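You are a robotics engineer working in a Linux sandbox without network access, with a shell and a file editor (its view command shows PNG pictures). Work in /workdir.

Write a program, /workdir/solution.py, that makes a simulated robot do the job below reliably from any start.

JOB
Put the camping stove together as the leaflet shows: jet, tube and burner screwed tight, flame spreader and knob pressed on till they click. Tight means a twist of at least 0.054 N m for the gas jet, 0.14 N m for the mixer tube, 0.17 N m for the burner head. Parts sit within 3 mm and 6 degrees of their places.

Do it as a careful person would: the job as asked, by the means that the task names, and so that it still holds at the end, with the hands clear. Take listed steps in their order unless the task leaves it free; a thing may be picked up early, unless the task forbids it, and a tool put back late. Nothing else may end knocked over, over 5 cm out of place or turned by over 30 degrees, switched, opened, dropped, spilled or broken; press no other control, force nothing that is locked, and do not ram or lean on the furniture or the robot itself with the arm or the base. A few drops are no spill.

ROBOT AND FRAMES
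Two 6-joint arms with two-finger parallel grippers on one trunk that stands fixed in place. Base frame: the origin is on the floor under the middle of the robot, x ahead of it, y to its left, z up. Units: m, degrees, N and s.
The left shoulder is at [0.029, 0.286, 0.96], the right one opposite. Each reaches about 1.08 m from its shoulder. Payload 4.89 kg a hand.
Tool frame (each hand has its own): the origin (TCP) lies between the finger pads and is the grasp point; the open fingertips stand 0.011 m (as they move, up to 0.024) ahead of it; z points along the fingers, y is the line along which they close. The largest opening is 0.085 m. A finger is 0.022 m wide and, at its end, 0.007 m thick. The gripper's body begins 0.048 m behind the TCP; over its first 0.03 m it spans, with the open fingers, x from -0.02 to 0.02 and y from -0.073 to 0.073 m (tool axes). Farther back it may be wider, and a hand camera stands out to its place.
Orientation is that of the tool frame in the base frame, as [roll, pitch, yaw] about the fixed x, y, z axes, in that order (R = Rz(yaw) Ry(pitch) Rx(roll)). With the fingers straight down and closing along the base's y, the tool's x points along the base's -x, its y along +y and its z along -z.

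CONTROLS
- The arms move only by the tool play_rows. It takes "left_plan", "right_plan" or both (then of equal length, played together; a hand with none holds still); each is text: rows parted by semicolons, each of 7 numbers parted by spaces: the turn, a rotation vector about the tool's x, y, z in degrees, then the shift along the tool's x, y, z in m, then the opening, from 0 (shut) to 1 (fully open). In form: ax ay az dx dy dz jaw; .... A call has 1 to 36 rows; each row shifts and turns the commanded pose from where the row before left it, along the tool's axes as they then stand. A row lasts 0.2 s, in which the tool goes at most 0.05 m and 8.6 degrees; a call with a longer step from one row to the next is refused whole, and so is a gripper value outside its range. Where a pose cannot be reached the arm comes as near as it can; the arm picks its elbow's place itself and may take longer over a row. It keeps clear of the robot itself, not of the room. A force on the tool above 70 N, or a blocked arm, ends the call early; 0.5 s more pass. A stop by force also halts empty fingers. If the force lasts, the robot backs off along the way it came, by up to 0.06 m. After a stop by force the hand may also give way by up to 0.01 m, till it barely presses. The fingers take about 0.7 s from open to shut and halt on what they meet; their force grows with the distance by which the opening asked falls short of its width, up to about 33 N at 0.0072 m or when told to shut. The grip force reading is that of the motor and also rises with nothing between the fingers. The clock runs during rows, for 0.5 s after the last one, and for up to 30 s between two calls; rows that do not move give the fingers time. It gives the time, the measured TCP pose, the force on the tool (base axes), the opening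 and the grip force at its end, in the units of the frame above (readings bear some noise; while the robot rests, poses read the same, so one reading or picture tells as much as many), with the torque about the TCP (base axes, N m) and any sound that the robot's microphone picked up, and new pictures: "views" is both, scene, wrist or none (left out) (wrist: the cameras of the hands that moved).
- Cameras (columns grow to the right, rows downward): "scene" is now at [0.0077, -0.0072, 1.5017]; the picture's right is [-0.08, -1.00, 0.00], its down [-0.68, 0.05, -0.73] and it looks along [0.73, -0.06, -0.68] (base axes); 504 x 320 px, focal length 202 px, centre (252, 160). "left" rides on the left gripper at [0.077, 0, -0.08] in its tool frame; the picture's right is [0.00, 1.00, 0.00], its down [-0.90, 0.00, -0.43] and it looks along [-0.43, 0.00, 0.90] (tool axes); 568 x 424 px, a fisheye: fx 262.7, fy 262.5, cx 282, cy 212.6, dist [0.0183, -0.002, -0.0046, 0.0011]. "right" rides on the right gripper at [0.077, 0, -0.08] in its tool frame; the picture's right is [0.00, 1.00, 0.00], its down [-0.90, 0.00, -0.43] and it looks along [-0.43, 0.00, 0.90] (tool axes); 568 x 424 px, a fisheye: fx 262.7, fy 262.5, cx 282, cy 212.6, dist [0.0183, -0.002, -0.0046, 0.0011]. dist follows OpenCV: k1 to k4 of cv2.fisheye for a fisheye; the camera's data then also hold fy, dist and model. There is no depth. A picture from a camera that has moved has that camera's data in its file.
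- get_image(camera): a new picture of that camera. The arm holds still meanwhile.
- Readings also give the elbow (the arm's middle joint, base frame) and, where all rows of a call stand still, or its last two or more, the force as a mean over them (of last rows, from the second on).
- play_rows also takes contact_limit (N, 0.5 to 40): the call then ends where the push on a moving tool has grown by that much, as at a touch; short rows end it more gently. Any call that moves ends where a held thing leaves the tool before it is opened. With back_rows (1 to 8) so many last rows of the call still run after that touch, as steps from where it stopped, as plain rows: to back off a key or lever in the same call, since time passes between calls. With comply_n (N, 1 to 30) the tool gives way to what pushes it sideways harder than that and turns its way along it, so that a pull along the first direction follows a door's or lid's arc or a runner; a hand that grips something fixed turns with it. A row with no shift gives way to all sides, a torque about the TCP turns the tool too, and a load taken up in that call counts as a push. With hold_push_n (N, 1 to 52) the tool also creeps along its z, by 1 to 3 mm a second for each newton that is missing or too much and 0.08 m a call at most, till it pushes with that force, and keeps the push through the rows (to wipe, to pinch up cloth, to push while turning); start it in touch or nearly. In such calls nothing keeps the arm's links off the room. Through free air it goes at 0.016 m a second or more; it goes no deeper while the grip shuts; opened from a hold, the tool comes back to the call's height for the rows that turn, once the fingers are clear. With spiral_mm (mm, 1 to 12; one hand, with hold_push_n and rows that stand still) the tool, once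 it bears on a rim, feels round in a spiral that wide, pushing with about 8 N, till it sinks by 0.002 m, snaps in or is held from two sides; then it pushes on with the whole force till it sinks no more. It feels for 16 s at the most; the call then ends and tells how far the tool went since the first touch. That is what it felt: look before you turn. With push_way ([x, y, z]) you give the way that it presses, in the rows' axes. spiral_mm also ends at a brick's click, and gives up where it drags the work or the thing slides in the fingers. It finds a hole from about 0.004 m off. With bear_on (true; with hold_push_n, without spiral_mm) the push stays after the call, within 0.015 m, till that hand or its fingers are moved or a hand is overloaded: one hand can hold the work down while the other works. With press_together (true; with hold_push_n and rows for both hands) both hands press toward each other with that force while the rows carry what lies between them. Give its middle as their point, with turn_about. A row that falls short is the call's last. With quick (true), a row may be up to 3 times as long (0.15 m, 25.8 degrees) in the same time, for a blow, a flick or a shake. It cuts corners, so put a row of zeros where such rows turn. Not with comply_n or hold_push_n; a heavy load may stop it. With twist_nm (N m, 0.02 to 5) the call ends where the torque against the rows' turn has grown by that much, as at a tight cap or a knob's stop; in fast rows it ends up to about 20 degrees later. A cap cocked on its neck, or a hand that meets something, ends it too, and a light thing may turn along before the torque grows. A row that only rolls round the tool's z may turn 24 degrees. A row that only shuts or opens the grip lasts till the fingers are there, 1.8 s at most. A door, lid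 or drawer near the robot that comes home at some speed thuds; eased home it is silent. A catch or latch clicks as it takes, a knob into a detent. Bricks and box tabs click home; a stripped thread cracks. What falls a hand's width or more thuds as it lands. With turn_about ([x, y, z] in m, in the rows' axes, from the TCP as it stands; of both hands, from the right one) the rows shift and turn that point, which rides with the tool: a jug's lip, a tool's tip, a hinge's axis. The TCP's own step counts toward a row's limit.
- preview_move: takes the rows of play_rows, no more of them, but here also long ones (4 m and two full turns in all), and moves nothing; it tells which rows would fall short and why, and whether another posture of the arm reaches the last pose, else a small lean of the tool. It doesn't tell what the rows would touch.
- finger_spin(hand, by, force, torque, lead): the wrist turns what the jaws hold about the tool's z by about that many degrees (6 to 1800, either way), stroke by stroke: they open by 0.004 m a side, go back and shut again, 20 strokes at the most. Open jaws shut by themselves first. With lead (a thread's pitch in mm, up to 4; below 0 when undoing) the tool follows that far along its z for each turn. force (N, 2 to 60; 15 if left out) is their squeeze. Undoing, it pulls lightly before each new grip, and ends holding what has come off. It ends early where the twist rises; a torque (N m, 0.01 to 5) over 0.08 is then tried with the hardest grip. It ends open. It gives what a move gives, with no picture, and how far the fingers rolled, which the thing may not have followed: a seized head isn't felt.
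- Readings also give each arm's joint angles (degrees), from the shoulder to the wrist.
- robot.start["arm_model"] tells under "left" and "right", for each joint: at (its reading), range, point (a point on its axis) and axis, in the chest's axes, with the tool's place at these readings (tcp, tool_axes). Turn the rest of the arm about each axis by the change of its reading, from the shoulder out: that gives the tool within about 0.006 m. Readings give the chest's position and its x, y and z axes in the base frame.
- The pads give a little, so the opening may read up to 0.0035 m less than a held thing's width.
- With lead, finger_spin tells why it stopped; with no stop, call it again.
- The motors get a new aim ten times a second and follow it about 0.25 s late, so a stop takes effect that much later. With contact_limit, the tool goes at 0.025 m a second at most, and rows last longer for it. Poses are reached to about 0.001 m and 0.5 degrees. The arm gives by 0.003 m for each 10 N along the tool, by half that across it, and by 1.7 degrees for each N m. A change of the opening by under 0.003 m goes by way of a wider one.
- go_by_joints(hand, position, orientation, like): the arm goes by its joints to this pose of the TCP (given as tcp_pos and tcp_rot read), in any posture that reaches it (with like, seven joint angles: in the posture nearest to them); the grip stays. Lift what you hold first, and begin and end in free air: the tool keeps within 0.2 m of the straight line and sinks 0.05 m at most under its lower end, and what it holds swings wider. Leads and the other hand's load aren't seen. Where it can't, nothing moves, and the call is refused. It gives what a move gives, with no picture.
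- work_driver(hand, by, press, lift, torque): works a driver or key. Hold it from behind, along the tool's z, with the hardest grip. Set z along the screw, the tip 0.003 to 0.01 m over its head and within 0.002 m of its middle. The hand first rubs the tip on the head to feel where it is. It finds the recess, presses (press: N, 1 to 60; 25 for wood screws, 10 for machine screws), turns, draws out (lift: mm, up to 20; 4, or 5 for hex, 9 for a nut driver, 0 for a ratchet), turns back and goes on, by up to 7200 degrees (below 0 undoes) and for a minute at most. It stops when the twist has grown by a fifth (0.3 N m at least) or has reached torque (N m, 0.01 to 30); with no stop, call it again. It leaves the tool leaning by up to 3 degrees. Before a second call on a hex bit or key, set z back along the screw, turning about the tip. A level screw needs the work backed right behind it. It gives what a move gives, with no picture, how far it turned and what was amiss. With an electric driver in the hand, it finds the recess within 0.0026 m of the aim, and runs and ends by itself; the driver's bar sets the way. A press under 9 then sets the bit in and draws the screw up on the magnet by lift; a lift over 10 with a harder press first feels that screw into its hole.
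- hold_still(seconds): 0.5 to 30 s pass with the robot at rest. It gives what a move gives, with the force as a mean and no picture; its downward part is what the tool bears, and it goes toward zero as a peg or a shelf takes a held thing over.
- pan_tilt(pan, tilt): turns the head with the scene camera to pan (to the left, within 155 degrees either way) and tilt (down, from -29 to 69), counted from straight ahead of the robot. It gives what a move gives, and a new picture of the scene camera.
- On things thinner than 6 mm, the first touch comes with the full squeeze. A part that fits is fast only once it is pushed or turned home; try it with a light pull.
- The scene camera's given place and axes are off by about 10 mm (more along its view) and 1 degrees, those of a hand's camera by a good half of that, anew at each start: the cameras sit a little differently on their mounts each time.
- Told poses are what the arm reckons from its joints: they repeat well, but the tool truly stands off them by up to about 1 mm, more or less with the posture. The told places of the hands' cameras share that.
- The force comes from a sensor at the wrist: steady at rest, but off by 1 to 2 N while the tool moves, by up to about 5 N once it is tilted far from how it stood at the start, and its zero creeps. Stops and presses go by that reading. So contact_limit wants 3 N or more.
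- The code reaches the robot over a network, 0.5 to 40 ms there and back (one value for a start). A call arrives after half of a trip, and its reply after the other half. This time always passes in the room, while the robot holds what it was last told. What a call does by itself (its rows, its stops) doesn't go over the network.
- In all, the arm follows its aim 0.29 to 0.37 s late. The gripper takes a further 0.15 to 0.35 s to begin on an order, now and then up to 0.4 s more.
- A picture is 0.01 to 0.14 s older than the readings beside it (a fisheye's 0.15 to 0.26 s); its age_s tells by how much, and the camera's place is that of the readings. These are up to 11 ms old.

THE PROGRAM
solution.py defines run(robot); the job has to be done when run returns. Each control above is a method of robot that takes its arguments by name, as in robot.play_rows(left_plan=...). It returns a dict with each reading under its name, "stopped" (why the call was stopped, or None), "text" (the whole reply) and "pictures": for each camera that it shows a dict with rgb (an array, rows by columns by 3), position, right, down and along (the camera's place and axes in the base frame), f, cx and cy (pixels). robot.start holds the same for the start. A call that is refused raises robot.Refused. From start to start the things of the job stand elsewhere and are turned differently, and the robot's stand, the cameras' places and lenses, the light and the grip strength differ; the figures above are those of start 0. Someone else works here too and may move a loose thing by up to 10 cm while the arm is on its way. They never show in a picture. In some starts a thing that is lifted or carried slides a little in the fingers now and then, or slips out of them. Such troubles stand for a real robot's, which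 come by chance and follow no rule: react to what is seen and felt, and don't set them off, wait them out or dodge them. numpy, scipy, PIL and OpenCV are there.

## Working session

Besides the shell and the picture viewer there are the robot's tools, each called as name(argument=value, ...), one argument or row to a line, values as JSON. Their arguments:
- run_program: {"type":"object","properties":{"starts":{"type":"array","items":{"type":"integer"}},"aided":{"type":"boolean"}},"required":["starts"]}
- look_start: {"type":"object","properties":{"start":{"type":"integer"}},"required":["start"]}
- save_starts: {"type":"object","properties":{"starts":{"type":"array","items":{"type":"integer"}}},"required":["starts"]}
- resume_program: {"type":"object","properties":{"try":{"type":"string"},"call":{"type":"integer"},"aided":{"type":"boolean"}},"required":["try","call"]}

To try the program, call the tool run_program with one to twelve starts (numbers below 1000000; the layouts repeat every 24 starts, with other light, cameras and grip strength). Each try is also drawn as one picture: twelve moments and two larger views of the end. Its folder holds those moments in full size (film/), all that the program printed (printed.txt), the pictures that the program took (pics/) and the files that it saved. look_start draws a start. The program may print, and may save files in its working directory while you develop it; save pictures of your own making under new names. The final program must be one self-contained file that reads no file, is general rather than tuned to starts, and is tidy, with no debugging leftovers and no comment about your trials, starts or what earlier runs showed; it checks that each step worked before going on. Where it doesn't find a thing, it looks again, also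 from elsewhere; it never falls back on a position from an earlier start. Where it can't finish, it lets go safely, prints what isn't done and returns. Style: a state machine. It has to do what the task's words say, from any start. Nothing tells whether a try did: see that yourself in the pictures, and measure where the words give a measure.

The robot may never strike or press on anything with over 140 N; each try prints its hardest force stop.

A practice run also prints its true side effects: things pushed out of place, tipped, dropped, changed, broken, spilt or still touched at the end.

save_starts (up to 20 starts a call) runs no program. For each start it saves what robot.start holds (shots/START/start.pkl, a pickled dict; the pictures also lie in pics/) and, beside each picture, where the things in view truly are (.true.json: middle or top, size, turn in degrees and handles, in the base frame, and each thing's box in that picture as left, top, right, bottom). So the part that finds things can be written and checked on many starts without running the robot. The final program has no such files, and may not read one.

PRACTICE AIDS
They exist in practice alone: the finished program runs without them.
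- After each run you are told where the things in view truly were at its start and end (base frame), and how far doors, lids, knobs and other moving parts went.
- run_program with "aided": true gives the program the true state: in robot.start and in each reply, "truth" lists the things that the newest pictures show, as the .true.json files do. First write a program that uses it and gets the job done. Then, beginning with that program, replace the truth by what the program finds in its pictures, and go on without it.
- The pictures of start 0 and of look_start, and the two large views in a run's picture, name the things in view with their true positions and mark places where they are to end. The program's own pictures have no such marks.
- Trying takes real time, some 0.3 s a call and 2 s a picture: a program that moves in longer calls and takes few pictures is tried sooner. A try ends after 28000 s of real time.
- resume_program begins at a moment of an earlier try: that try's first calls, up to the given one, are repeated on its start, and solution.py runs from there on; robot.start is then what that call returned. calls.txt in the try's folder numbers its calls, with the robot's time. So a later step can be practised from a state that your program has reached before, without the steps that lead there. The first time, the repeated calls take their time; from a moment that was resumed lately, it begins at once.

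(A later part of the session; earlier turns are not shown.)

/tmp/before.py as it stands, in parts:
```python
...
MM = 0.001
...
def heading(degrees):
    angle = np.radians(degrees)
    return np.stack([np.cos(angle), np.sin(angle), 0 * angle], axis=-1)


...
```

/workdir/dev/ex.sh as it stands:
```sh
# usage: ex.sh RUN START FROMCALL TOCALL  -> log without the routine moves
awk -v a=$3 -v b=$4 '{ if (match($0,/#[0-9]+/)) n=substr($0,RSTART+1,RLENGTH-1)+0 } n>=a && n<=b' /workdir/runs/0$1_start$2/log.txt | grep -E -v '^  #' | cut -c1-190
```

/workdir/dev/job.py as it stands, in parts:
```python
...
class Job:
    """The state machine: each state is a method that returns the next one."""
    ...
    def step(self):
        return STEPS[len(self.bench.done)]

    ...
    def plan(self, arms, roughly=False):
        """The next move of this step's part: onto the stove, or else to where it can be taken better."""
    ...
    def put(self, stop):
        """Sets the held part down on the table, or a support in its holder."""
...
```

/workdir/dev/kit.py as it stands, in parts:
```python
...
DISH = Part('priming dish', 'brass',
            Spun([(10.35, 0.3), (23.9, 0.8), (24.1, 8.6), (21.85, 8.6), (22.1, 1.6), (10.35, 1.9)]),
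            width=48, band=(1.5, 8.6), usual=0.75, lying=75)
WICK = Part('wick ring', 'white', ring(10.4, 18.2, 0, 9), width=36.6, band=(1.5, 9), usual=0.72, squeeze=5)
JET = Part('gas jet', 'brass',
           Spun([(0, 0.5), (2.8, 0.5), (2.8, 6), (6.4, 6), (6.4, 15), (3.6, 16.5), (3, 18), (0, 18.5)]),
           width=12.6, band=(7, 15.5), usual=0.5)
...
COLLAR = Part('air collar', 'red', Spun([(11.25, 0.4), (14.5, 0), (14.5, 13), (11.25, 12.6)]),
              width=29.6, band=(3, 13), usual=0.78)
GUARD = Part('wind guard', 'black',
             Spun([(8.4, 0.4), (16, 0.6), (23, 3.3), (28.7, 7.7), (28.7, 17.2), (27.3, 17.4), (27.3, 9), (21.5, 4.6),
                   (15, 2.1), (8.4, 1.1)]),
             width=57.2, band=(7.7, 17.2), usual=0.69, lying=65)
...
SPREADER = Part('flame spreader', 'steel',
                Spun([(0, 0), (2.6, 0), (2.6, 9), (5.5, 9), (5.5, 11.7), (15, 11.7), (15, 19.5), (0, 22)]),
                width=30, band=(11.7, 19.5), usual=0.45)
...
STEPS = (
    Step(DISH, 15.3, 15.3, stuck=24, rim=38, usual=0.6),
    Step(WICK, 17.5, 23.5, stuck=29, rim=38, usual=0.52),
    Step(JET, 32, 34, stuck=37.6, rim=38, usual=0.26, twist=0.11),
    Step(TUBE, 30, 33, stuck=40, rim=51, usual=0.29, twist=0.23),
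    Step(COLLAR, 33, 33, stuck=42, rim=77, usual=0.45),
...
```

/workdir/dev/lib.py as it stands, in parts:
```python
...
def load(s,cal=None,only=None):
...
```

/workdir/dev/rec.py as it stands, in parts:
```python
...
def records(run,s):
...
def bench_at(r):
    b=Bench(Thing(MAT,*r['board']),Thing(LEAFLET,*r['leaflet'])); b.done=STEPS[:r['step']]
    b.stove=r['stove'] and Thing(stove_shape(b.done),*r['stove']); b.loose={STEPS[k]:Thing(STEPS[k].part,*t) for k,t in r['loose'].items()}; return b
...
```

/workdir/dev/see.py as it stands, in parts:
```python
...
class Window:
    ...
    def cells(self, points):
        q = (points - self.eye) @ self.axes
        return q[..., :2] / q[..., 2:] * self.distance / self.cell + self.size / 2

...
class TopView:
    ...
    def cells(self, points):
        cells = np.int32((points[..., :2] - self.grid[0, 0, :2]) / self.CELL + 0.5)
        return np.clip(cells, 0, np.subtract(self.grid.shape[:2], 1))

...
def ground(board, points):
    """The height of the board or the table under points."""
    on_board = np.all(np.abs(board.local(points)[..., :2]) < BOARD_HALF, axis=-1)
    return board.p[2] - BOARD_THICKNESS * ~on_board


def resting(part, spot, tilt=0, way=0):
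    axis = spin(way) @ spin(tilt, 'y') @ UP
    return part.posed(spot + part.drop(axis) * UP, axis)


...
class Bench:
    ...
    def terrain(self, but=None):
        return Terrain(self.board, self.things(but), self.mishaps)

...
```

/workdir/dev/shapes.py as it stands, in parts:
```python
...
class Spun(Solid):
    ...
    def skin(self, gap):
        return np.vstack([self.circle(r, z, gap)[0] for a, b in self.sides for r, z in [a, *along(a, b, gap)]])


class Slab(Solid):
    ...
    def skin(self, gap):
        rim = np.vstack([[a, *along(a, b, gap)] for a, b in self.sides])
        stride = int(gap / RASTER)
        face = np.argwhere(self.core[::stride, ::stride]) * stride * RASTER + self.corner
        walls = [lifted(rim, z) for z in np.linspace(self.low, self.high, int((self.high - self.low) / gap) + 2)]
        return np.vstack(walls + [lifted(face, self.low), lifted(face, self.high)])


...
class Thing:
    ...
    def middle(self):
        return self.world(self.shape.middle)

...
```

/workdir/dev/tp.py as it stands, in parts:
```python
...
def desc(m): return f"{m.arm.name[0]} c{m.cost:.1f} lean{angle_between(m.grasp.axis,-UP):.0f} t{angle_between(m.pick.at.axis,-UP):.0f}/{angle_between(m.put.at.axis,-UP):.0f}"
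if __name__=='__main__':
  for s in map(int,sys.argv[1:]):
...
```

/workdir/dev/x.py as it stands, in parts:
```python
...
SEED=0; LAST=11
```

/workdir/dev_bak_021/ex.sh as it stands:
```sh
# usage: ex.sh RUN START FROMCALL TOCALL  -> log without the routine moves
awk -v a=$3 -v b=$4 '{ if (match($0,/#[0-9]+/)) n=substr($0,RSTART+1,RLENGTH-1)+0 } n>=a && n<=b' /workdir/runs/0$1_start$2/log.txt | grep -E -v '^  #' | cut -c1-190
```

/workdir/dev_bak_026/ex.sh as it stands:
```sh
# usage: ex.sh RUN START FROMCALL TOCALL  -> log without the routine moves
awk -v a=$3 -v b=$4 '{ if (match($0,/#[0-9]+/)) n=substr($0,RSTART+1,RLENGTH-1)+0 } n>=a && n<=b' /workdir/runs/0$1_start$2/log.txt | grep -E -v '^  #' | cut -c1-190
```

```bash
cd /workdir/dev; cat lib.py; cat debug.py | head -120; cat view.py
```

```text
import pickle,glob,sys,time
for _f in 'head shapes kit view see motion'.split()+[f for f in ('plan','job') if glob.glob(f'/workdir/dev/{f}.py')]:
    exec(compile(open(f'/workdir/dev/{_f}.py').read(),_f+'.py','exec'))
import cam
from cam import mosaic
np.set_printoptions(precision=2,suppress=True,linewidth=220)
def load(s,cal=None,only=None):
    d=cam.data(s); mounts={h:Mount() for h in('left','right')}
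    if cal:
        for h,(p,R) in pickle.load(open(f'/workdir/dev/ref/{cal}{s}.pkl','rb'))['mounts'].items(): mounts[h].p,mounts[h].R=p,R; mounts[h].grey=pickle.load(open(f'/workdir/dev/ref/a{s}.pkl','rb'))['grey'][h]
    V=[]
    for c in d['shots']:
        if only and c['tag'] not in only: continue
        v=View(c,c['tcp'][0],round(c['width'],3),mounts[c['hand']]); v.tag=c['tag']; v.truth={t['name']:t for t in c['truth']}; v.name=c['hand']; V.append(v)
    return V,mounts,d['truth']
def overlay(v,things,centre,size,px=300,held=False,draw=True):
    centre=v.hand.world(centre) if held else np.array(centre)
    d=unit(centre-v.eye); ex=unit(np.cross(d,v.hand.R[:,0]*-1)); ey=np.cross(d,ex); D=np.linalg.norm(centre-v.eye)
    g=(np.arange(px)+.5)/px*size-size/2
    P=centre+g[None,:,None]*ex+g[:,None,None]*ey
    m=(cv2.remap(v.rgb,v.project(P).astype(np.float32),None,cv2.INTER_CUBIC)/v.mount.grey.mean())[:,:,::-1]
    m=np.ascontiguousarray(np.clip(np.maximum(m,0)**.75*140,0,255).astype(np.uint8))
    for t in things if draw else []:
        W=t.world(t.shape.edges(t.local(v.mount.p if held else v.eye),size/px*5)[0])
        if held: W=v.hand.world(W)
        q=W-v.eye; q=q*(D/(q@d))[:,None]
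        for x,y in np.c_[q@ex,q@ey]/size*px+px/2: cv2.circle(m,(int(x),int(y)),0,(255,0,255),-1); m[int(y):int(y)+2,int(x):int(x)+1]=(255,0,255) if 0<x<px and 0<y<px else m[int(y):int(y)+2,int(x):int(x)+1]
    return m
class Dims:
    """accumulates edge residuals per model element"""
    def __init__(s): s.g={}
    def add(s,v,t,held=False,reach=2):
        eye=t.local(v.mount.p if held else v.eye); gap=1.5*np.linalg.norm(eye)/262; L=[]
        if isinstance(t.shape,Wire):
            P,Tn=t.shape.points,t.shape.tangents; cut=np.where((np.linalg.norm(np.diff(P,axis=0),axis=1)>1.3*np.median(np.linalg.norm(np.diff(P,axis=0),axis=1)))|(np.abs(np.diff(Tn,axis=0)).sum(1)>.01))[0]+1
            for p,tn in zip(np.split(P,cut),np.split(Tn,cut)):
                B=np.array([e for e in np.eye(3) if abs(e@tn[0])<.8][:2]); L.append((('line',tuple((p.mean(0)*1000).round(1)),'d'+''.join('xyz'[np.argmax(b)] for b in B)),p,tn,np.broadcast_to(B,(len(p),2,3))))
        else:
            for k,so in enumerate(t.shape.solids):
                for p,tn in so.edges((eye/MM-so.at)@so.turn,gap/MM):
                    if isinstance(so,Spun):
                        rad=unit(p*[1,1,0]); B=np.stack([rad,0*rad+UP],1); r=np.hypot(p[:,0],p[:,1])
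                        if np.ptp(p[:,2])<1e-6 and np.ptp(r)<1e-6 and len(p)>=8: key=(k,'circ',round(r[0],2),round(p[0,2],2))
                        else: key=(k,'sil',round(r.mean(),2),round(p[:,2].mean(),2))
                    else:
                        n1=unit(np.cross(tn[0],UP)) if abs(tn[0,2])<.5 else np.array([1.,0,0]); n2=UP if abs(tn[0,2])<.5 else np.array([0,1.,0])
                        n1=n1*np.sign(n1[np.argmax(np.abs(n1))]); B=np.broadcast_to([n1,n2],(len(p),2,3)); key=(k,'line',tuple(p.mean(0).round(1).tolist()),'d'+'xyz'[np.argmax(np.abs(n1))]+'xyz'[np.argmax(n2)])
                    L.append((key,(p@so.turn.T+so.at)*MM,tn@so.turn.T,B@so.turn.T))
        keys=[l[0] for l in L]; ids=np.concatenate([[i]*len(l[1]) for i,l in enumerate(L)]); P,Tn,B=[np.concatenate([l[j] for l in L]) for j in(1,2,3)]
        if not isinstance(t.shape,Wire):
            ok=~t.shape.hides(P,eye)&(np.abs(np.sum(unit(eye-P)*Tn,1))<.95); P,Tn,B,ids=P[ok],Tn[ok],B[ok],ids[ok]
        R=v.hand.R@t.R if held else t.R; W=v.hand.world(t.world(P)) if held else t.world(P)
        off,cl,sl=v.find_edges(W,Tn@R.T,reach,v.frame if held else v.free,t.shape is MAT); seen=sample(v.frame if held else v.free,v.project(W))>.99
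        J=np.einsum('nkj,nj->nk',B,sl@R)*MM
        for i in np.unique(ids[seen]): m=(ids==i)&seen; s.g.setdefault(keys[i],[]).append(np.c_[J[m],off[m],cl[m]])
    def show(s,least=100,merge=lambda k:k):
        G={}
        for k,a in s.g.items(): G.setdefault(merge(k),[]).extend(a)
        for k in sorted(G,key=str):
            a=np.vstack(G[k]); x=np.zeros(2)
            if len(a)<least: continue
            for _ in range(15):
                w=a[:,3]/(1+((a[:,2]-a[:,:2]@x)/.6)**2)**2; H=a[:,:2].T*w@a[:,:2]; x=np.linalg.solve(H+np.eye(2)*w.sum()*.004,a[:,:2].T@(w*a[:,2]))
            print(str(k).replace('np.float64',''),'n',len(a),'d',x,'q',round(w.mean(),2))
def cal(s,name): return pickle.load(open(f'/workdir/dev/ref/{name}{s}.pkl','rb'))


import pickle, time, traceback, os, resource
np.set_printoptions(precision=2, suppress=True, linewidth=220)
LOG=open('log.txt','w')
def log(*a):
    print(*a,file=LOG,flush=True)
KNOWN=('time_s','left_','right_','chest','head pan','left joints','right joints','stopped')
TRUTH={}; ALLSUP=[]; REC=[]; NOW={'state':'','job':None,'n':0,'pics':0}
def note(r):
    for t in r.get('truth') or []:
        if t['name']=='pot support':
            ALLSUP.append(t)
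            j=NOW['job']
            if j and j.bench and len(j.bench.done)<len(STEPS) and (m:=(j.arm.pose().carry(j.held) if j.held else j.bench.loose.get(j.step))):
                if t is not min((x for x in r['truth'] if x['name']=='pot support'),key=lambda x:np.linalg.norm(x['centre']-m.middle)): continue
        TRUTH[t['name']]=t
class Spy:
    def __init__(s,robot):
        s.r=robot; s.start=robot.start; s.Refused=robot.Refused; note(robot.start)
    def __getattr__(s,name):
        def f(**kw):
            try: r=getattr(s.r,name)(**kw)
            except s.Refused as e: log('REFUSED',name,e,kw); raise
            NOW['n']+=1; note(r); NOW['last']=r
            h='left' if 'left_plan' in kw or kw.get('hand')=='left' else 'right' if 'right_plan' in kw or kw.get('hand')=='right' else None
            if h and name!='preview_move':
                o=' '.join(f'{k[:4]}={v:.3g}' for k,v in kw.items() if not k.endswith('plan') and k!='push_way')
                ex=' | '.join(l for l in r['text'].split('\n') if not l.startswith(KNOWN+('hardest','stops so')))
                j=lambda k:','.join(str(v) for v in r[h+'_'+k])
                log(f"  #{NOW['n']} {h[0].upper()} {r['time_s']} n{kw[h+'_plan'].count(';')+1} {o} p={j('tcp_pos')} r={j('tcp_rot')} F={j('wrist_force')} Tz={r[h+'_wrist_torque'][2]} w={r[h+'_width']}",(r['stopped'] or '').replace('the force on the tool changed by as much as was asked','TOUCH').split(';')[0][:110],ex[:200])
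            return r
        return f
def pr(t): return t and (t.p.copy(),t.R.copy())
def _state(name):
    f=getattr(Job,name)
    def g(s):
        NOW.update(state=name,job=s); t0=time.process_time()
        log(f"@{name} #{NOW['n']} {s.step.part.name if s.bench and len(s.bench.done)<len(STEPS) else ''} {s.arm.name}")
        try: return f(s)
        except s.troubles as e: log('TROUBLE',name,e); raise
        finally:
            if time.process_time()-t0>8: log(f'  cpu {time.process_time()-t0:.0f}')
    g.__name__=name; setattr(Job,name,g)
for _n in 'begin survey choose inspect pick set_down insert check screw press recover finish'.split(): _state(_n)
def _after(owner,name,tell):
    f=owner[name] if isinstance(owner,dict) else getattr(owner,name)
    def g(*a,**k):
        r=f(*a,**k)
        try: tell(r,*a,**k)
        except Exception: log(traceback.format_exc())
        return r
    owner.__setitem__(name,g) if isinstance(owner,dict) else setattr(owner,name,g)
def tilt(t): return round(float(angle_between(t.axis,UP)))
def _look(v,arm):
    j=NOW['job']; b=j.bench; c=dict(NOW['last']['pictures'][arm.name]); c['png']=cv2.imencode('.png',c.pop('rgb'),[cv2.IMWRITE_PNG_COMPRESSION,1])[1]
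    REC.append(dict(n=NOW['n'],state=NOW['state'],hand=arm.name,pic=c,tcp=v.hand.p.copy(),width=v.width,mount=pr(arm.mount),grey=arm.mount.grey,truth=NOW['last'].get('truth'),held=pr(j.held),
        step=b and len(b.done),board=b and pr(b.board),stove=b and pr(b.stove),loose=b and {STEPS.index(k):pr(t) for k,t in b.loose.items()},nsteps=len(STEPS),leaflet=b and pr(b.fixtures[0])))
    with open('views.pkl','ab') as f: pickle.dump(REC.pop(),f)
_after(Arm,'look',_look)
def _plan(m,s,arms,roughly=False):
    log('  plan'+' rough'*roughly, m and f"{m.arm.name} c{m.cost:.1f} tilt {180-tilt(m.pick.at)}/{180-tilt(m.put.at)} roll {m.arm.roll(m.pick.at):.0f}/{m.arm.roll(m.put.at):.0f} open {m.pick.opening*1000:.0f}/{m.put.opening*1000:.0f} held {m.pick.at.see(m.pick.thing).p*1000} to {m.socket.way if m.socket else ('down',m.put.thing.p*1000,tilt(m.put.thing))}")
_after(Job,'plan',_plan)
def _refit(r,b,step,views,doubt):
    t=b.loose[step]; log('  refit',r,t.middle*1000,'tilt',tilt(t),'score %.2f'%(score(t,views,b.board)/t.shape.usual),'sh %.2f'%fitted(t,views,[1e-5]*6,(2,))[1],TRUTH.get(t.shape.name) and (TRUTH[t.shape.name]['centre'],TRUTH[t.shape.name]['tilt']))
_after(Bench,'refit',_refit)
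_after(Bench,'refit_stove',lambda r,b,views,reach=0:log('  stove',b.stove.p*1000,'yaw %.1f'%bearing(b.stove.R[:,0]),'share %.2f'%fitted(b.stove,views,[1e-5]*6,(2,))[1],TRUTH.get('stove base') and (TRUTH['stove base']['centre'],TRUTH['stove base']['yaw'])))
_after(Bench,'find_parts',lambda r,b,views,st:log('  found',b.board.p*1000,' '.join(f'{k.part.name[-4:]}{np.int32(t.middle*1000)}t{tilt(t)}' for k,t in b.loose.items() if k.part.round)))
_after(Bench,'find_supports',lambda r,b,views:log('  supports',' '.join(f'{np.int32(t.middle*1000)}t{tilt(t)}y{bearing(t.R[:,0]):.0f}' for k,t in b.loose.items()),sorted({(*t['centre'],t['tilt']) for t in ALLSUP[-12:]})))
_after(Bench,'still_there',lambda r,b,t,v:log('  still',r,'%.2f'%(score(t,[v],b.board)/t.shape.usual),'shown %.2f'%v.shows(t.skin(3*MM)).mean()))
_after(Bench,'is_seated',lambda r,b,step,h,v,d:log('  seated',r,TRUTH.get(step.part.name) and [TRUTH[step.part.name][k] for k in('centre','tilt','foot_top_z')]))
_after(globals(),'in_hand',lambda r,h,v:r is h or log('  SLID',(r.p-h.p)*1000,turn_of(r.R@h.R.T),'now',v[-1].hand.carry(r).world(np.array([0,0,0]) +(r.shape.middle if r.shape.round else [.012,0,.054]))*1000,tilt(v[-1].hand.carry(r)),TRUTH.get(r.shape.name) and [TRUTH[r.shape.name][k] for k in('centre','tilt')]))
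_after(Job,'lower',lambda r,s,put,rise,offset=0,aimed=0:log('  LOWER',s.held.shape.name,'offset',offset*1000,'miss',(s.arm.pose().carry(s.held).p-put.thing.p)*1000,'push',r,'aimed %.1f'%(aimed*1000)))
_after(globals(),'plan_strokes',lambda r,*a:log('  strokes',r and (r[0].name,180-tilt(r[1].at),round(float(r[0].roll(r[1].at))),r[2],r[1].opening)))
def run(robot):
    t0=time.time()
    try: Job(Spy(robot)).run()
    except Exception: log(traceback.format_exc()); raise
    finally: log('END',NOW['n'],'calls',round(time.time()-t0),'s real',round(time.process_time()),'cpu',resource.getrusage(0).ru_maxrss//1024,'MB')


# ---------------------------------------------------------------- pictures

CAMERA_PLACE = np.array([0.077, 0.0, -0.08])
CAMERA_AXES = np.array([[0, 1, 0], [-0.9026, 0, -0.4305], [-0.4305, 0, 0.9026]]).T
FIXED = 1e-5


def sample(image, uv):
    flat = uv.reshape(len(uv), -1, 2).astype(np.float32)
    values = cv2.remap(image, flat, None, cv2.INTER_LINEAR, borderMode=cv2.BORDER_CONSTANT)
    return values.reshape(uv.shape[:-1] + image.shape[2:])


def warmth(tone):
    return np.log(tone[..., 0] / tone[..., 2])


def grain(tone, pixels=1):
    """The edges in an image whose cells are so many pixels wide, as vectors at twice the angle of their run."""
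    du, dv = np.gradient(np.log(tone + 0.25), pixels, axis=(0, 1))
    strength = np.sum(du ** 2 + dv ** 2, axis=-1, keepdims=True) ** 0.5
    run = np.dstack([np.sum(dv ** 2 - du ** 2, axis=-1), -2 * np.sum(du * dv, axis=-1)])
    return run / (strength * (strength + 0.15) + 1e-6)


class Mount(Thing):
    """A camera's place in its tool frame, and the colour in which it sees the board."""

    def __init__(self):
        super().__init__(None, CAMERA_PLACE, CAMERA_AXES)
        self.grey = np.full(3, 120, np.float32)


class View:
    """A picture of a hand's camera."""

    def __init__(self, picture, tcp, width, mount):
        told = np.array([picture['right'], picture['down'], picture['along']]).T
        self.hand = pose(tcp, Rotation.from_matrix(told @ CAMERA_AXES.T).as_matrix())
        self.mount, self.width = mount, width
        self.focal = np.array([picture['f'], picture['fy']])
        self.centre = np.array([picture['cx'], picture['cy']]) - 0.5
        self.bend = np.append(picture['dist'][::-1], 1)
        self.rgb = cv2.GaussianBlur(np.asarray(picture['rgb'], np.float32), (0, 0), 0.6)
        self.unmask()

    def unmask(self):
        """Marks as free all that the lens shows beside the gripper."""
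        circle = np.zeros(self.rgb.shape[:2], np.uint8)
        cv2.circle(circle, np.int32(self.centre), int(1.05 * self.focal[0]), 1, -1)
        self.frame = self.free = np.pad(circle[3:-3], ((3, 3), (0, 0)))
        for shape in gripper_pieces(round(self.width / MM)):
            self.mask(self.hand.carry(Thing(shape)))

    def mask(self, thing):
        outline = cv2.convexHull(np.int32(self.project(thing.skin(4 * MM))))
        self.free = cv2.polylines(cv2.fillConvexPoly(self.free.copy(), outline, 0), [outline], True, 0, 5)

    def ride_on(self, hand, width):
        """From now on takes the camera to sit on another hand, whose fingers hide some of what they hold."""
        camera = hand.see(self.hand.carry(self.mount))
        self.hand, self.width, self.mount = hand, width, copy(self.mount)
        self.mount.p, self.mount.R = camera.p, camera.R
        self.unmask()
        self.frame = self.free

    @property
    def eye(self):
        return self.hand.world(self.mount.p)

    def project(self, points):
        q = (points - self.eye) @ (self.hand.R @ self.mount.R)
        off = np.hypot(q[..., 0], q[..., 1]) + 1e-12
        angle = np.minimum(np.arctan2(off, q[..., 2]), 1.5)
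        return self.centre + self.focal * q[..., :2] * (angle * np.polyval(self.bend, angle ** 2) / off)[..., None]

    def tone(self, uv):
        """Colours relative to the grey of the board."""
        return (sample(self.rgb, uv) + 3) / self.mount.grey

    def shows(self, points, held=False):
        return sample(self.frame if held else self.free, self.project(points)) > 0

    def trace(self, points, tangents):
        """For model edges: their pixels, how these shift with them (per metre), and their run in the picture."""
        uv = self.project(points)
        slope = np.stack([self.project(points + 1e-5 * e) - uv for e in np.eye(3)], axis=-1) / 1e-5
        return uv, slope, unit(np.einsum('nij,nj->ni', slope, tangents))

    def find_edges(self, points, tangents, reach, wood=False):
        """For model edges: how far across them (pixels) the picture has one, how clearly, and pixels per metre."""
        uv, slope, run = self.trace(points, tangents)
        across = run[:, ::-1] * (1, -1)
        steps = np.arange(-reach - 1, reach + 1.01, 0.5)
        strip = uv[:, None, None] + steps[:, None, None] * across[:, None, None]
        strip = strip + np.array([[-1], [0], [1]]) * run[:, None, None]
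        line = self.tone(strip).mean(axis=2)
        if wood:
            rise = np.maximum(warmth(line[:, :-2]) - warmth(line[:, 2:]), 0)
        else:
            rise = np.linalg.norm(line[:, 2:] - line[:, :-2], axis=-1) / (line[:, 1:-1].mean(axis=-1) + 0.3)
        before, here, after = rise[:, :-2], rise[:, 1:-1], rise[:, 2:]
        clear = here ** 2 / (here ** 2 + 0.06 ** 2) * (here >= before) * (here > after)
        best = np.argmax(np.sqrt(here) * clear * np.exp(-(steps[2:-2] / reach) ** 2), axis=1)
        before, here, after, clear = (a[np.arange(len(uv)), best] for a in (before, here, after, clear))
        offset = steps[2:-2][best] + 0.25 * np.clip((after - before) / (2 * here - before - after + 1e-9), -1, 1)
        return offset, clear, np.einsum('ni,nij->nj', across, slope)


def adjust(leeway, sights, reaches):
    """Moves things and camera mounts till the model's edges lie on those of the pictures; gives the share that do.

    `leeway` tells for each thing or mount that may move how far it may be off (3 shifts, 3 turns).
    `sights` are (view, thing, held) triples: a held thing's place is in the tool frame.
    """
    slots = {thing: slice(6 * k, 6 * k + 6) for k, thing in enumerate(leeway)}
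    stiffness = np.concatenate([1 / np.square(v) for v in leeway.values()])
    moved, models = np.zeros(len(stiffness)), []
    for view, thing, held in sights:
        eye = thing.local(view.mount.p if held else view.eye)
        models.append(thing.shape.edges(eye, 1.5 * np.linalg.norm(eye) / view.focal[0]))
    for reach in reaches:
        blocks = []
        for (view, thing, held), (points, tangents) in zip(sights, models):
            frame = view.hand if held else Thing(None)
            arms, points = points @ thing.R.T, frame.world(thing.world(points))
            offset, clear, slope = view.find_edges(points, tangents @ (frame.R @ thing.R).T, reach, thing.shape is MAT)
            rows = np.zeros((len(points), len(moved)))
            if thing in slots:
                rows[:, slots[thing]] = np.hstack([slope @ frame.R, np.cross(arms, slope @ frame.R)])
            if view.mount in slots:
                turning = np.cross(points - view.eye, slope)
                rows[:, slots[view.mount]] = -np.hstack([slope @ view.hand.R, turning @ view.hand.R])
            shown = view.shows(points, held)
            blocks.append((rows[shown], offset[shown], clear[shown]))
        rows, offset, clear = map(np.concatenate, zip(*blocks))
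        step = np.zeros(len(moved))
        for _ in range(4):
            weight = clear / (1 + ((offset - rows @ step) / (0.15 * reach + 0.25)) ** 2) ** 2
            pull = rows.T @ (weight * offset) - stiffness * moved
            step = np.linalg.solve(rows.T * weight @ rows + np.diag(stiffness), pull)
        moved += step
        for thing, slot in slots.items():
            after = thing.moved(step[slot][:3], np.degrees(step[slot][3:]))
            thing.p, thing.R = after.p, after.R
    return weight.sum() / (len(weight) + 20)


def fitted(thing, views, leeway, reaches, held=False):
    """A thing moved to where the views show it, and the share of its edges that they bear out."""
    thing = thing.moved()
    return thing, adjust({thing: leeway}, [(view, thing, held) for view in views], reaches)


def slid(thing, views, reach, turn):
    """A thing shifted over level ground, and turned there, to where most of its edges lie on those of the pictures."""
    moves = np.mgrid[-reach:reach:21j, -reach:reach:21j, -turn:turn:19j].reshape(3, -1)
    total = np.zeros(moves.shape[1])
    for view in views:
        points, tangents = thing.shape.edges(thing.local(view.eye), 3 * MM)
        uv, slope, run = view.trace(thing.world(points), tangents @ thing.R.T)
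        slope[..., 2] = np.einsum('nij,nj->ni', slope, np.cross(np.radians(UP), points @ thing.R.T))
        edges = cv2.GaussianBlur(grain((view.rgb + 3) / view.mount.grey) * view.free[..., None], (0, 0), 0.8)
        found = sample(edges, uv[:, None] + np.swapaxes(slope @ moves, 1, 2))
        twice = (run @ (1j, 1)) ** 2
        total += twice.real @ found[..., 0] + twice.imag @ found[..., 1]
    x, y, degrees = moves[:, total.argmax()]
    return thing.moved((x, y, 0), degrees * UP)
```

```bash
cd /workdir/dev; sh ex.sh 29 21 1326 1800 | head -90
```

```text
@survey #1326 flame spreader right
  stove [768.25 -32.23 751.  ] yaw -0.3 share 0.33 ([0.762, -0.033, 0.77], -90.0)
  found [775.06 -49.71 751.59] knob[ 616 -125  748]t0 ader[712 -60 755]t18
  stove [768.18 -32.39 750.96] yaw -0.2 share 0.29 ([0.762, -0.033, 0.77], -90.0)
  seated False [[0.712, -0.062, 0.762], 180, [0.751, 0.773]]
  cpu 82
@choose #1363 flame spreader right
  plan rough right c3.5 tilt 16/4 roll 29/-1 open 42/42 held [-4.09 -0.   40.08] to 0
@inspect #1363 flame spreader right
  refit True [711.63 -61.83 753.51] tilt 2 score 1.00 sh 0.44 ([0.712, -0.062, 0.762], 180)
  plan right c11.7 tilt 44/44 roll 73/-1 open 34/42 held [19.84 -0.   34.24] to 0
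  cpu 51
@pick #1370 flame spreader right
  still False 0.16 shown 1.00
@inspect #1372 flame spreader right
  refit True [711.4  -61.81 753.13] tilt 2 score 1.00 sh 0.44 ([0.712, -0.062, 0.762], 180)
  plan right c11.7 tilt 44/44 roll 73/-1 open 34/42 held [19.84 -0.   34.24] to 0
  cpu 53
@pick #1379 flame spreader right
  still False 0.14 shown 1.00
@inspect #1381 flame spreader right
  refit True [711.84 -61.65 753.34] tilt 2 score 1.00 sh 0.42 ([0.712, -0.062, 0.762], 180)
  plan right c12.8 tilt 52/52 roll -96/54 open 34/42 held [-21.29   0.    31.63] to 0
  cpu 51
@pick #1388 flame spreader right
  still True 0.95 shown 1.00
@insert #1397 flame spreader right
  stove [769.   -32.11 751.57] yaw -0.7 share 0.25 ([0.763, -0.032, 0.77], -91.0)
  LOWER flame spreader offset [0. 0. 0.] miss [ 0.29 -0.16 -0.92] push [ 0.  -0.3  1.1] aimed 3.0
@check #1408 flame spreader right
  stove [768.86 -31.59 751.26] yaw -0.7 share 0.27 ([0.763, -0.032, 0.77], -91.0)
  seated True [[0.77, -0.032, 0.856], 180, [0.845, 0.867]]
@press #1415 flame spreader right
TROUBLE press the flame spreader does not click
@recover #1428 flame spreader right
@survey #1431 flame spreader right
  stove [768.75 -31.86 751.68] yaw -0.7 share 0.32 ([0.763, -0.032, 0.77], -91.0)
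  found [775.06 -49.71 751.59] knob[ 616 -125  749]t7 ader[769 -30 855]t179
  stove [768.73 -31.73 751.2 ] yaw -0.6 share 0.28 ([0.763, -0.032, 0.77], -91.0)
  seated True [[0.769, -0.031, 0.856], 180, [0.845, 0.867]]
  cpu 81
@choose #1468 flame spreader right
@check #1468 flame spreader right
  stove [768.72 -31.69 751.12] yaw -0.6 share 0.28 ([0.763, -0.032, 0.77], -91.0)
  seated True [[0.769, -0.031, 0.856], 180, [0.845, 0.867]]
@press #1475 flame spreader right
TROUBLE press the flame spreader does not click
@recover #1486 flame spreader right
@survey #1489 flame spreader right
  stove [768.9  -32.01 751.18] yaw -0.6 share 0.33 ([0.763, -0.032, 0.77], -91.0)
  found [775.06 -49.71 751.59] knob[ 616 -126  748]t0 ader[768 -31 846]t2
  stove [768.8  -31.76 751.16] yaw -0.5 share 0.27 ([0.763, -0.032, 0.77], -91.0)
  seated True [[0.769, -0.032, 0.856], 180, [0.845, 0.867]]
  cpu 103
@choose #1526 flame spreader right
@check #1526 flame spreader right
  stove [768.84 -31.78 751.09] yaw -0.6 share 0.27 ([0.763, -0.032, 0.77], -91.0)
  seated True [[0.769, -0.032, 0.856], 180, [0.845, 0.867]]
@press #1533 flame spreader right
TROUBLE press the flame spreader does not click
@recover #1546 flame spreader right
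@survey #1549 flame spreader right
  stove [769.04 -31.67 751.25] yaw -0.7 share 0.32 ([0.763, -0.032, 0.77], -91.0)
  found [775.06 -49.71 751.59] knob[ 616 -125  749]t0 ader[769 -31 846]t1
  stove [768.75 -31.64 751.26] yaw -0.6 share 0.28 ([0.763, -0.032, 0.77], -91.0)
  seated True [[0.77, -0.033, 0.856], 180, [0.845, 0.867]]
  cpu 98
@choose #1586 flame spreader right
@check #1586 flame spreader right
  stove [768.77 -31.68 751.18] yaw -0.6 share 0.27 ([0.763, -0.032, 0.77], -91.0)
  seated True [[0.77, -0.033, 0.856], 180, [0.845, 0.867]]
@press #1593 flame spreader right
TROUBLE press the flame spreader does not click
@recover #1606 flame spreader right
@survey #1609 flame spreader right
  stove [768.96 -31.63 751.38] yaw -0.7 share 0.33 ([0.763, -0.032, 0.77], -91.0)
  found [775.06 -49.71 751.59] knob[ 616 -125  749]t7 ader[770 -31 846]t1
  stove [769.   -31.5  751.13] yaw -0.6 share 0.28 ([0.763, -0.032, 0.77], -91.0)
  seated True [[0.77, -0.032, 0.856], 180, [0.845, 0.867]]
  cpu 90
@choose #1646 flame spreader right
@check #1646 flame spreader right
  stove [768.94 -31.41 751.18] yaw -0.6 share 0.27 ([0.763, -0.032, 0.77], -91.0)
  seated True [[0.77, -0.032, 0.856], 180, [0.845, 0.867]]
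@press #1653 flame spreader right
TROUBLE press the flame spreader does not click
@recover #1666 flame spreader right
@survey #1669 flame spreader right
  stove [769.2  -31.71 751.26] yaw -0.6 share 0.33 ([0.763, -0.032, 0.77], -91.0)
  found [775.06 -49.71 751.59] knob[ 615 -125  749]t0 ader[769 -31 846]t2
```

```bash
cd /workdir/dev; cp -r /workdir/dev /workdir/dev_bak_029 2>/dev/null; du -sh /workdir/dev_bak_029; sh ex.sh 29 21 100 330 | grep -v '^  stove' | head -70; echo ------; sh ex.sh 29 0 1192 1330 | grep -v '^  stove' | head -40
```

```text
820K	/workdir/dev_bak_029
@insert #102 priming dish right
  LOWER priming dish offset [0. 0. 0.] miss [ 0.14  0.35 -0.24] push [0.1 0.1 0.9] aimed 5.7
@check #114 priming dish right
  seated True [[0.78, -0.05, 0.771], 0, [0.767, 0.776]]
@choose #121 wick ring right
  plan rough left c1.9 tilt 0/0 roll 49/-4 open 49/49 held [-9.   -0.   25.75] to 0
@inspect #122 wick ring left
  refit True [740.72 228.05 744.6 ] tilt 0 score 0.99 sh 0.52 ([0.741, 0.227, 0.745], 0)
  plan left c1.6 tilt 0/0 roll 49/-4 open 49/49 held [-9.   -0.   25.75] to 0
@pick #129 wick ring left
  still True 1.03 shown 1.00
@insert #138 wick ring left
  DROP wick ring [-8.    2.79 81.81]
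TROUBLE insert fake drop
@recover #141 wick ring left
@survey #144 wick ring left
  found [775.06 -49.71 751.59] llar[861 125 758]t0 knob[ 616 -126  748]t0 uard[616 136 748]t0 ring[748 -66 771]t39 head[ 686 -273  765]t0 tube[805 230 763]t0 ader[ 610 -233  750]t0  jet[634 
  seated False [[0.748, -0.067, 0.772], 41, [0.754, 0.79]]
  cpu 90
@choose #181 wick ring right
  plan rough right c3.3 tilt 39/0 roll 79/-2 open 43/49 held [ 0.   -0.   25.75] to 0
  cpu 8
@inspect #181 wick ring right
  refit True [747.87 -66.68 772.11] tilt 42 score 0.89 sh 0.40 ([0.748, -0.067, 0.772], 41)
  plan right c4.2 tilt 41/4 roll 71/-2 open 43/49 held [-0.37 -0.   26.74] to 0
  cpu 12
@pick #188 wick ring right
  still True 1.03 shown 1.00
@insert #197 wick ring right
  LOWER wick ring offset [0. 0. 0.] miss [ 0.23 -0.63 -2.63] push [0.  0.1 0.5] aimed 2.5
@check #209 wick ring right
  seated True [[0.78, -0.051, 0.774], 0, [0.769, 0.779]]
@choose #216 gas jet right
  plan rough None
@inspect #217 gas jet left
  refit True [635.49  54.35 745.38] tilt 90 score 0.97 sh 0.28 ([0.635, 0.054, 0.746], 90)
  plan None
TROUBLE inspect no way to take the gas jet
  cpu 59
@recover #224 gas jet left
@survey #227 gas jet left
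  found [775.06 -49.71 751.59] knob[ 616 -125  749]t0 llar[861 125 758]t0 uard[616 136 748]t0 head[ 686 -273  764]t0 tube[805 230 763]t0 ader[ 610 -233  750]t0  jet[635  53 746]t97
  cpu 48
@choose #256 gas jet right
  plan rough None
@inspect #257 gas jet left
  refit True [635.57  54.11 746.25] tilt 90 score 0.97 sh 0.26 ([0.635, 0.054, 0.746], 90)
  plan None
TROUBLE inspect no way to take the gas jet
  cpu 72
@recover #264 gas jet left
@survey #267 gas jet left
  found [775.06 -49.71 751.59] knob[ 616 -125  748]t0 uard[616 136 748]t0 llar[861 125 758]t0 head[ 686 -273  765]t0 tube[805 230 762]t0 ader[ 610 -233  750]t0  jet[635  54 746]t90
  cpu 48
@choose #296 gas jet right
  plan rough None
@inspect #297 gas jet left
  refit True [635.61  54.24 746.3 ] tilt 90 score 0.97 sh 0.27 ([0.635, 0.054, 0.746], 90)
  plan None
TROUBLE inspect no way to take the gas jet
  cpu 57
@recover #304 gas jet left
@survey #307 gas jet left
------
@finish #1192 flame spreader right
TROUBLE LOST flame spreader {'name': 'flame spreader', 'centre': [0.833, -0.099, 0.856], 'size': [0.03, 0.03, 0.022], 'yaw': -123.0, 'tilt': 180, 'foot_top_z': [0.845, 0.867]}
@survey #1193 valve knob right
  found [ 825.96 -100.39  751.32] knob[ 942 -362  754]t37
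  cpu 10
@choose #1223 valve knob right
  plan rough right c1.1 tilt 37/0 roll 69/5 open 37/37 held [ 0.    0.   29.27] to 180
@inspect #1223 valve knob right
  refit True [ 942.46 -362.51  753.88] tilt 36 score 0.96 sh 0.44 ([0.942, -0.361, 0.753], 37)
  plan right c1.0 tilt 36/0 roll 68/5 open 37/37 held [ 0.    0.   29.27] to 180
@pick #1230 valve knob right
  still True 1.02 shown 1.00
@insert #1239 valve knob right
  DROP valve knob [-54.36 -35.32 113.  ]
TROUBLE insert fake drop
@recover #1241 valve knob right
@survey #1244 valve knob right
  found [ 825.96 -100.39  751.32] knob[ 775 -124  759]t178
  seated False [[0.775, -0.124, 0.76], 180, [0.751, 0.769]]
  cpu 90
@choose #1281 valve knob right
  plan rough None
@inspect #1281 valve knob right
  refit True [ 775.25 -124.72  759.81] tilt 180 score 0.96 sh 0.37 ([0.775, -0.124, 0.76], 180)
  plan None
TROUBLE inspect no way to take the valve knob
  cpu 55
@recover #1288 valve knob right
@survey #1291 valve knob right
  found [ 825.96 -100.39  751.32] knob[ 775 -124  759]t180
  seated False [[0.775, -0.124, 0.76], 180, [0.751, 0.769]]
  cpu 90
@choose #1328 valve knob right
  plan rough None
@inspect #1328 valve knob right
```

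```bash
cd /workdir/dev; sh ex.sh 29 0 850 1130 | grep -v '^  stove' | head -70; df -h /workdir | tail -1
```

```text
  refit True [ 794.16 -411.48  751.65] tilt 0 score 1.10 sh 0.53 ([0.794, -0.411, 0.751], 0)
  plan right c0.0 tilt 0/0 roll 3/3 open 42/42 held [ 0.    0.   35.62] to 0
@pick #853 flame spreader right
  still True 1.02 shown 1.00
@insert #862 flame spreader right
  DROP flame spreader [ -4.42 -24.8  148.4 ]
TROUBLE insert fake drop
@recover #863 flame spreader right
@survey #866 flame spreader right
  found [ 825.96 -100.39  751.32] knob[ 942 -362  754]t37 ader[ 857 -235  753]t1
  seated False [[0.857, -0.235, 0.762], 180, [0.751, 0.773]]
  cpu 89
@choose #903 flame spreader right
  plan rough right c4.2 tilt 1/0 roll -83/3 open 36/42 held [ 0.    0.   40.12] to 0
@inspect #903 flame spreader right
  refit False [ 857.97 -235.79  753.23] tilt 1 score 0.57 sh 0.26 ([0.857, -0.235, 0.762], 180)
TROUBLE inspect the flame spreader is no longer where it was
@recover #910 flame spreader right
@survey #913 flame spreader right
  found [ 825.96 -100.39  751.32] knob[ 942 -362  754]t37 ader[ 858 -235  753]t2
  seated False [[0.857, -0.235, 0.762], 180, [0.751, 0.773]]
  cpu 99
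@choose #950 flame spreader right
  plan rough right c6.5 tilt 2/0 roll -82/3 open 34/42 held [ 0.    0.   38.62] to 0
@inspect #950 flame spreader right
  refit True [ 857.78 -235.72  762.27] tilt 180 score 0.55 sh 0.26 ([0.857, -0.235, 0.762], 180)
  plan None
TROUBLE inspect no way to take the flame spreader
  cpu 36
@recover #957 flame spreader right
@survey #960 flame spreader right
  found [ 825.96 -100.39  751.32] knob[ 942 -362  754]t37 ader[ 857 -235  753]t1
  seated False [[0.857, -0.235, 0.762], 180, [0.751, 0.773]]
  cpu 81
@choose #997 flame spreader right
  plan rough right c4.2 tilt 1/0 roll 93/3 open 36/42 held [-0.   -0.   40.12] to 0
@inspect #997 flame spreader right
  refit True [ 857.72 -235.75  762.22] tilt 180 score 0.57 sh 0.25 ([0.857, -0.235, 0.762], 180)
  plan None
TROUBLE inspect no way to take the flame spreader
  cpu 35
@recover #1004 flame spreader right
@survey #1007 flame spreader right
  found [ 825.96 -100.39  751.32] knob[ 942 -362  753]t37 ader[ 857 -235  753]t1
  seated False [[0.857, -0.235, 0.762], 180, [0.751, 0.773]]
  cpu 98
@choose #1044 flame spreader right
  plan rough right c4.2 tilt 1/0 roll -83/3 open 36/42 held [ 0.    0.   40.12] to 0
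@inspect #1044 flame spreader right
  refit True [ 857.63 -235.86  752.95] tilt 2 score 0.57 sh 0.32 ([0.857, -0.235, 0.762], 180)
  plan right c5.2 tilt 2/0 roll 93/3 open 34/42 held [-0.   -0.   35.62] to 0
@pick #1051 flame spreader right
  still False 0.18 shown 1.00
@inspect #1053 flame spreader right
  refit True [ 857.87 -235.75  762.13] tilt 180 score 0.54 sh 0.26 ([0.857, -0.235, 0.762], 180)
  plan None
TROUBLE inspect no way to take the flame spreader
  cpu 39
@recover #1060 flame spreader right
@survey #1063 flame spreader right
  found [ 825.96 -100.39  751.32] knob[ 942 -362  754]t38 ader[ 857 -235  753]t1
  seated False [[0.857, -0.235, 0.762], 180, [0.751, 0.773]]
  cpu 101
@choose #1100 flame spreader right
  plan rough right c4.2 tilt 1/0 roll -83/3 open 36/42 held [ 0.    0.   40.12] to 0
@inspect #1100 flame spreader right
  refit True [ 857.98 -235.8   762.12] tilt 180 score 0.50 sh 0.24 ([0.857, -0.235, 0.762], 180)
  plan None
TROUBLE inspect no way to take the flame spreader
  cpu 36
/dev/vda        252G  8.6G   73G  11% /
```

```bash
cd /workdir/dev; sh ex.sh 29 21 307 900 | grep -v '^  stove' | head -60; ls ../runs | grep -E 'start(21|45|69)$'; for r in $(ls ../runs | grep -E 'start(21|45|69)$'); do echo $r; grep -A3 -m2 '@inspect.*gas jet' ../runs/$r/log.txt 2>/dev/null| grep -v '^  #' | cut -c1-170;  grep -m3 'plan .*open 1[0-9]\|plan .*open 2[0-5]' ../runs/$r/log.txt 2>/dev/null; done
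```

```text
@survey #307 gas jet left
  found [775.06 -49.71 751.59] llar[861 125 758]t0 knob[ 616 -126  749]t0 uard[616 136 748]t0 head[ 681 -273  758]t4 tube[805 230 763]t0 ader[ 609 -234  749]t3  jet[633  54 744]t38
  cpu 35
@choose #337 gas jet right
  plan rough right c2.7 tilt 34/4 roll 19/-2 open 25/25 held [-8.22 -0.   32.71] to 0
@inspect #337 gas jet right
  refit True [634.96  54.8  746.25] tilt 90 score 0.83 sh 0.20 ([0.635, 0.054, 0.746], 90)
  plan right c10.5 tilt 11/0 roll -132/87 open 17/25 held [-2.25  0.   23.49] to ('down', array([679.52,  42.12, 757.99]), 90)
  cpu 21
@pick #344 gas jet right
  still True 0.92 shown 1.00
@set_down #354 gas jet right
  DROP gas jet [-101.74   93.93   64.65]
TROUBLE set_down fake drop
@recover #355 gas jet right
@survey #358 gas jet right
  found [775.06 -49.71 751.59] knob[ 616 -125  749]t0 llar[861 125 758]t0 uard[616 136 748]t0 head[ 686 -273  765]t0 tube[805 230 763]t0 ader[ 610 -233  750]t0  jet[697  63 757]t90
  seated False [[0.698, 0.064, 0.757], 90, [0.748, 0.766]]
  cpu 138
@choose #395 gas jet right
  plan rough left c7.4 tilt 54/36 roll -141/-4 open 25/25 held [ 0.61  0.   34.09] to 0
@inspect #396 gas jet left
  refit True [698.15  64.59 756.95] tilt 90 score 1.08 sh 0.32 ([0.698, 0.064, 0.757], 90)
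  plan left c7.1 tilt 54/36 roll -142/-4 open 25/25 held [ 0.61  0.   34.09] to 0
@pick #403 gas jet left
  still True 1.01 shown 1.00
@insert #412 gas jet left
  LOWER gas jet offset [1.69 4.7  0.  ] miss [2.28 4.75 4.1 ] push [0.3 0.3 1.5] aimed 0.0
  LOWER gas jet offset [-1.69 -4.71 -0.01] miss [-1.4  -5.03  4.07] push [ 0.7 -0.4  1.7] aimed 0.0
  LOWER gas jet offset [0. 0. 0.] miss [ 0.27 -0.83  0.34] push [-0.2 -0.6  0.6] aimed 2.3
@check #434 gas jet left
  seated True [[0.78, -0.05, 0.795], 0, [0.785, 0.804]]
@screw #441 gas jet left
  strokes ('left', 0, -154, np.int64(300), np.float64(0.0246))
@check #476 gas jet left
  seated True [[0.78, -0.05, 0.792], 0, [0.783, 0.802]]
@choose #483 mixer tube left
  plan rough left c0.0 tilt 0/0 roll -1/-4 open 34/34 held [ 0.    0.   40.47] to 0
@inspect #483 mixer tube left
  refit True [805.09 230.51 762.86] tilt 0 score 1.16 sh 0.42 ([0.805, 0.23, 0.763], 0)
  plan left c0.0 tilt 0/0 roll -0/-4 open 34/34 held [-0.   -0.   40.47] to 0
@pick #490 mixer tube left
  still True 1.07 shown 1.00
@insert #499 mixer tube left
  DROP mixer tube [ 16.12 180.97  77.57]
TROUBLE insert fake drop
@recover #500 mixer tube left
@survey #503 mixer tube left
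  found [775.06 -49.71 751.59] llar[861 125 757]t0 knob[ 616 -125  749]t7 uard[616 136 748]t0 head[ 686 -273  765]t0 ader[ 610 -233  750]t0 tube[799 172 774]t0
  seated False [[0.8, 0.172, 0.774], 0, [0.751, 0.797]]
  cpu 46
@choose #539 mixer tube right
  plan rough left c0.3 tilt 0/0 roll 4/-4 open 34/34 held [-0.    0.   40.47] to 0
@inspect #540 mixer tube left
  refit True [799.78 172.87 774.01] tilt 0 score 1.10 sh 0.40 ([0.8, 0.172, 0.774], 0)
  plan left c0.0 tilt 0/0 roll -5/-4 open 34/34 held [-0.   -0.   40.47] to 0
@pick #547 mixer tube left
  still True 0.90 shown 1.00
@insert #556 mixer tube left
  LOWER mixer tube offset [0. 0. 0.] miss [ 0.16 -0.23 -0.63] push [0.1 0.3 1.6] aimed 4.0
017_start21
025_start45
029_start21
017_start21
025_start45
@inspect #96 gas jet left
--
@inspect #104 gas jet right
  plan right c10.8 tilt 11/0 roll -134/87 open 17/25 held [-2.25 -0.   23.49] to ('down', array([680.06,  41.64, 757.39]), 90)
  plan right c9.9 tilt 2/0 roll 44/-93 open 17/25 held [ 2.25  0.   23.49] to ('down', array([680.06,  41.64, 757.39]), 90)
  plan left c9.8 tilt 12/0 roll 171/39 open 17/25 held [-2.25 -0.   22.49] to ('down', array([680.06,  41.64, 757.39]), 90)
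029_start21
@inspect #217 gas jet left
--
@inspect #257 gas jet left
  plan rough right c2.7 tilt 34/4 roll 19/-2 open 25/25 held [-8.22 -0.   32.71] to 0
  plan right c10.5 tilt 11/0 roll -132/87 open 17/25 held [-2.25  0.   23.49] to ('down', array([679.52,  42.12, 757.99]), 90)
  plan rough left c7.4 tilt 54/36 roll -141/-4 open 25/25 held [ 0.61  0.   34.09] to 0
```

```bash
cd /workdir/dev; ls ../runs | grep -E '^02[456]'; cat ed.py; cat > g8.py <<'EOF'
from rec import *
# planner coverage for dropped parts: g8.py SEED COUNT
class Fake:
    def __init__(s,st): s.start=pickle.load(open(f'/workdir/shots/{st%24}/start.pkl','rb')); s.Refused=KeyError
BEN={}
def benches(run,s):
    if (run,s) not in BEN:
        R=records(run,s); B={}
        for r in R:
            if r['state']=='inspect' and r['step']<9 and r['step'] not in B: B[r['step']]={k:v for k,v in r.items() if k not in('pic','truth')}
        BEN[run,s]=B
    return BEN[run,s]
import os
if not os.path.exists('ben.pkl'):
    for d in glob.glob('/workdir/runs/02[1456]_start*'):
        a,b=os.path.basename(d).split('_start'); benches(int(a),int(b))
    pickle.dump(BEN,open('ben.pkl','wb'))
BEN=pickle.load(open('ben.pkl','rb'))
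def case(seed):
    rng=np.random.default_rng(seed); key=sorted(BEN)[rng.integers(len(BEN))]; k=int(rng.integers(9)); b=bench_at(BEN[key][k]); step=STEPS[k]; part=step.part
    for st in STEPS[-3:]: b.loose[st]=b.holders[STEPS[-3:].index(st)]
    T=b.terrain(step); a=b.loose[step].p
    tilt=rng.choice([0,180] if part in(DISH,WICK,GUARD) else [0,part.lying,180] if part is not JET else [90])
    if part in(WICK,COLLAR) and tilt==180: tilt=0
    if part is SPREADER and tilt!=180: tilt=40
    def at(p,way):
        t=resting(part,np.append(p[:2],ground(b.board,p)),tilt,way); P=t.skin(MM)
        lo=P[P[:,2]<P[:,2].min()+.002]
        return t if np.all(P[:,2]+.0006>T.bare[T.cells(P)]) and np.ptp(ground(b.board,lo))==0 and t.middle[0]>b.board.p[0]-.17 else None
    while 1:
        p=a+(b.stove.p-a)*rng.random()**.5+rng.normal(0,.04,3)*(1,1,0); way=rng.random()*360; t=at(p,way)
        if t: break
    if rng.random()<.6:
        d=heading(way+90*rng.choice([1,-1]) if 60<tilt<120 else rng.random()*360)
        for _ in range(60):
            u=at(p+d*MM,way)
            if not u: break
            p,t=p+d*MM,u
    b.loose[step]=t
    j=Job(Fake(key[1])); j.bench=b
    for arm in j.arms: arm.aim=arm.home
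    return key,j,tilt
def chain(j):
    out=[]
    for _ in range(5):
        m=j.plan(j.arms)
        if not m: return out+[None]
        out.append(round(float(m.cost),1))
        if m.socket: return out
        j.bench.loose[j.step]=m.put.thing
    return out+[None]
if __name__=='__main__':
  for seed in eval(sys.argv[1]):
    key,j,tilt=case(seed); t=j.bench.loose[j.step]; t0=time.time(); c=chain(j)
    print(seed,key,j.step.part.name,'tilt',tilt,np.int32((t.middle-j.bench.stove.p)*1000),'x',int(t.middle[0]*1000),c,'%.0fs'%(time.time()-t0),flush=True)
EOF
export OMP_NUM_THREADS=1 OPENBLAS_NUM_THREADS=1; time python g8.py 'range(6)'
```

```text
024_start29
024_start30
024_start33
024_start34
024_start36
024_start37
025_start38
025_start39
025_start41
025_start42
025_start44
025_start45
026_start47
026_start50
026_start52
026_start56
026_start61
026_start70
def sub(f,*pairs):
    s=open(f).read()
    for a,b in zip(pairs[::2],pairs[1::2]):
        assert s.count(a)==1,(f,a,s.count(a))
        s=s.replace(a,b)
    open(f,'w').write(s)
def between(f,a,b,new):
    s=open(f).read(); i=s.index(a); j=s.index(b,i) if b else len(s)
    open(f,'w').write(s[:i]+new+s[j:])
0 (26, 52) wind guard tilt 180 [-105  101    8] x 774 [9.8, 2.5] 9s
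1 (24, 37) air collar tilt 0 [-35 151   6] x 844 [0.6] 1s
2 (26, 52) gas jet tilt 90 [ 70 166   5] x 949 [8.4] 1s
3 (26, 50) priming dish tilt 0 [17 46  3] x 897 [1.1] 1s
4 (25, 45) valve knob tilt 180 [ 42 -85   9] x 820 [None] 57s
5 (25, 44) flame spreader tilt 40 [  87 -102   10] x 870 [10.6, 0.0] 14s
real	1m28.518s
user	1m24.688s
sys	0m3.442s
```

```bash
cd /workdir/dev; export OMP_NUM_THREADS=1 OPENBLAS_NUM_THREADS=1; (timeout 560 python g8.py 'range(6,300,2)' > /tmp/p0.txt &) ; timeout 560 python g8.py 'range(7,300,2)' > /tmp/p1.txt; cat /tmp/p0.txt /tmp/p1.txt | wc -l; grep -h None /tmp/p0.txt /tmp/p1.txt
```

```text
121
20 (26, 56) gas jet tilt 90 [72 16  5] x 952 [None] 35s
26 (26, 52) air collar tilt 90 [209 212   2] x 1089 [None] 51s
30 (21, 26) gas jet tilt 90 [-5 42  6] x 874 [None] 30s
64 (25, 38) valve knob tilt 180 [ 2 43  9] x 781 [None] 50s
76 (25, 39) flame spreader tilt 40 [ 45 -24   9] x 876 [None] 35s
94 (21, 7) gas jet tilt 90 [-36  30   5] x 793 [None] 41s
114 (21, 28) burner head tilt 180 [-47 -24  14] x 833 [None] 42s
57 (21, 7) burner head tilt 180 [ 23 -41  14] x 852 [None] 43s
71 (26, 61) gas jet tilt 90 [-47  49   6] x 831 [None] 39s
79 (21, 26) valve knob tilt 180 [114 -54   8] x 994 [None] 49s
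```

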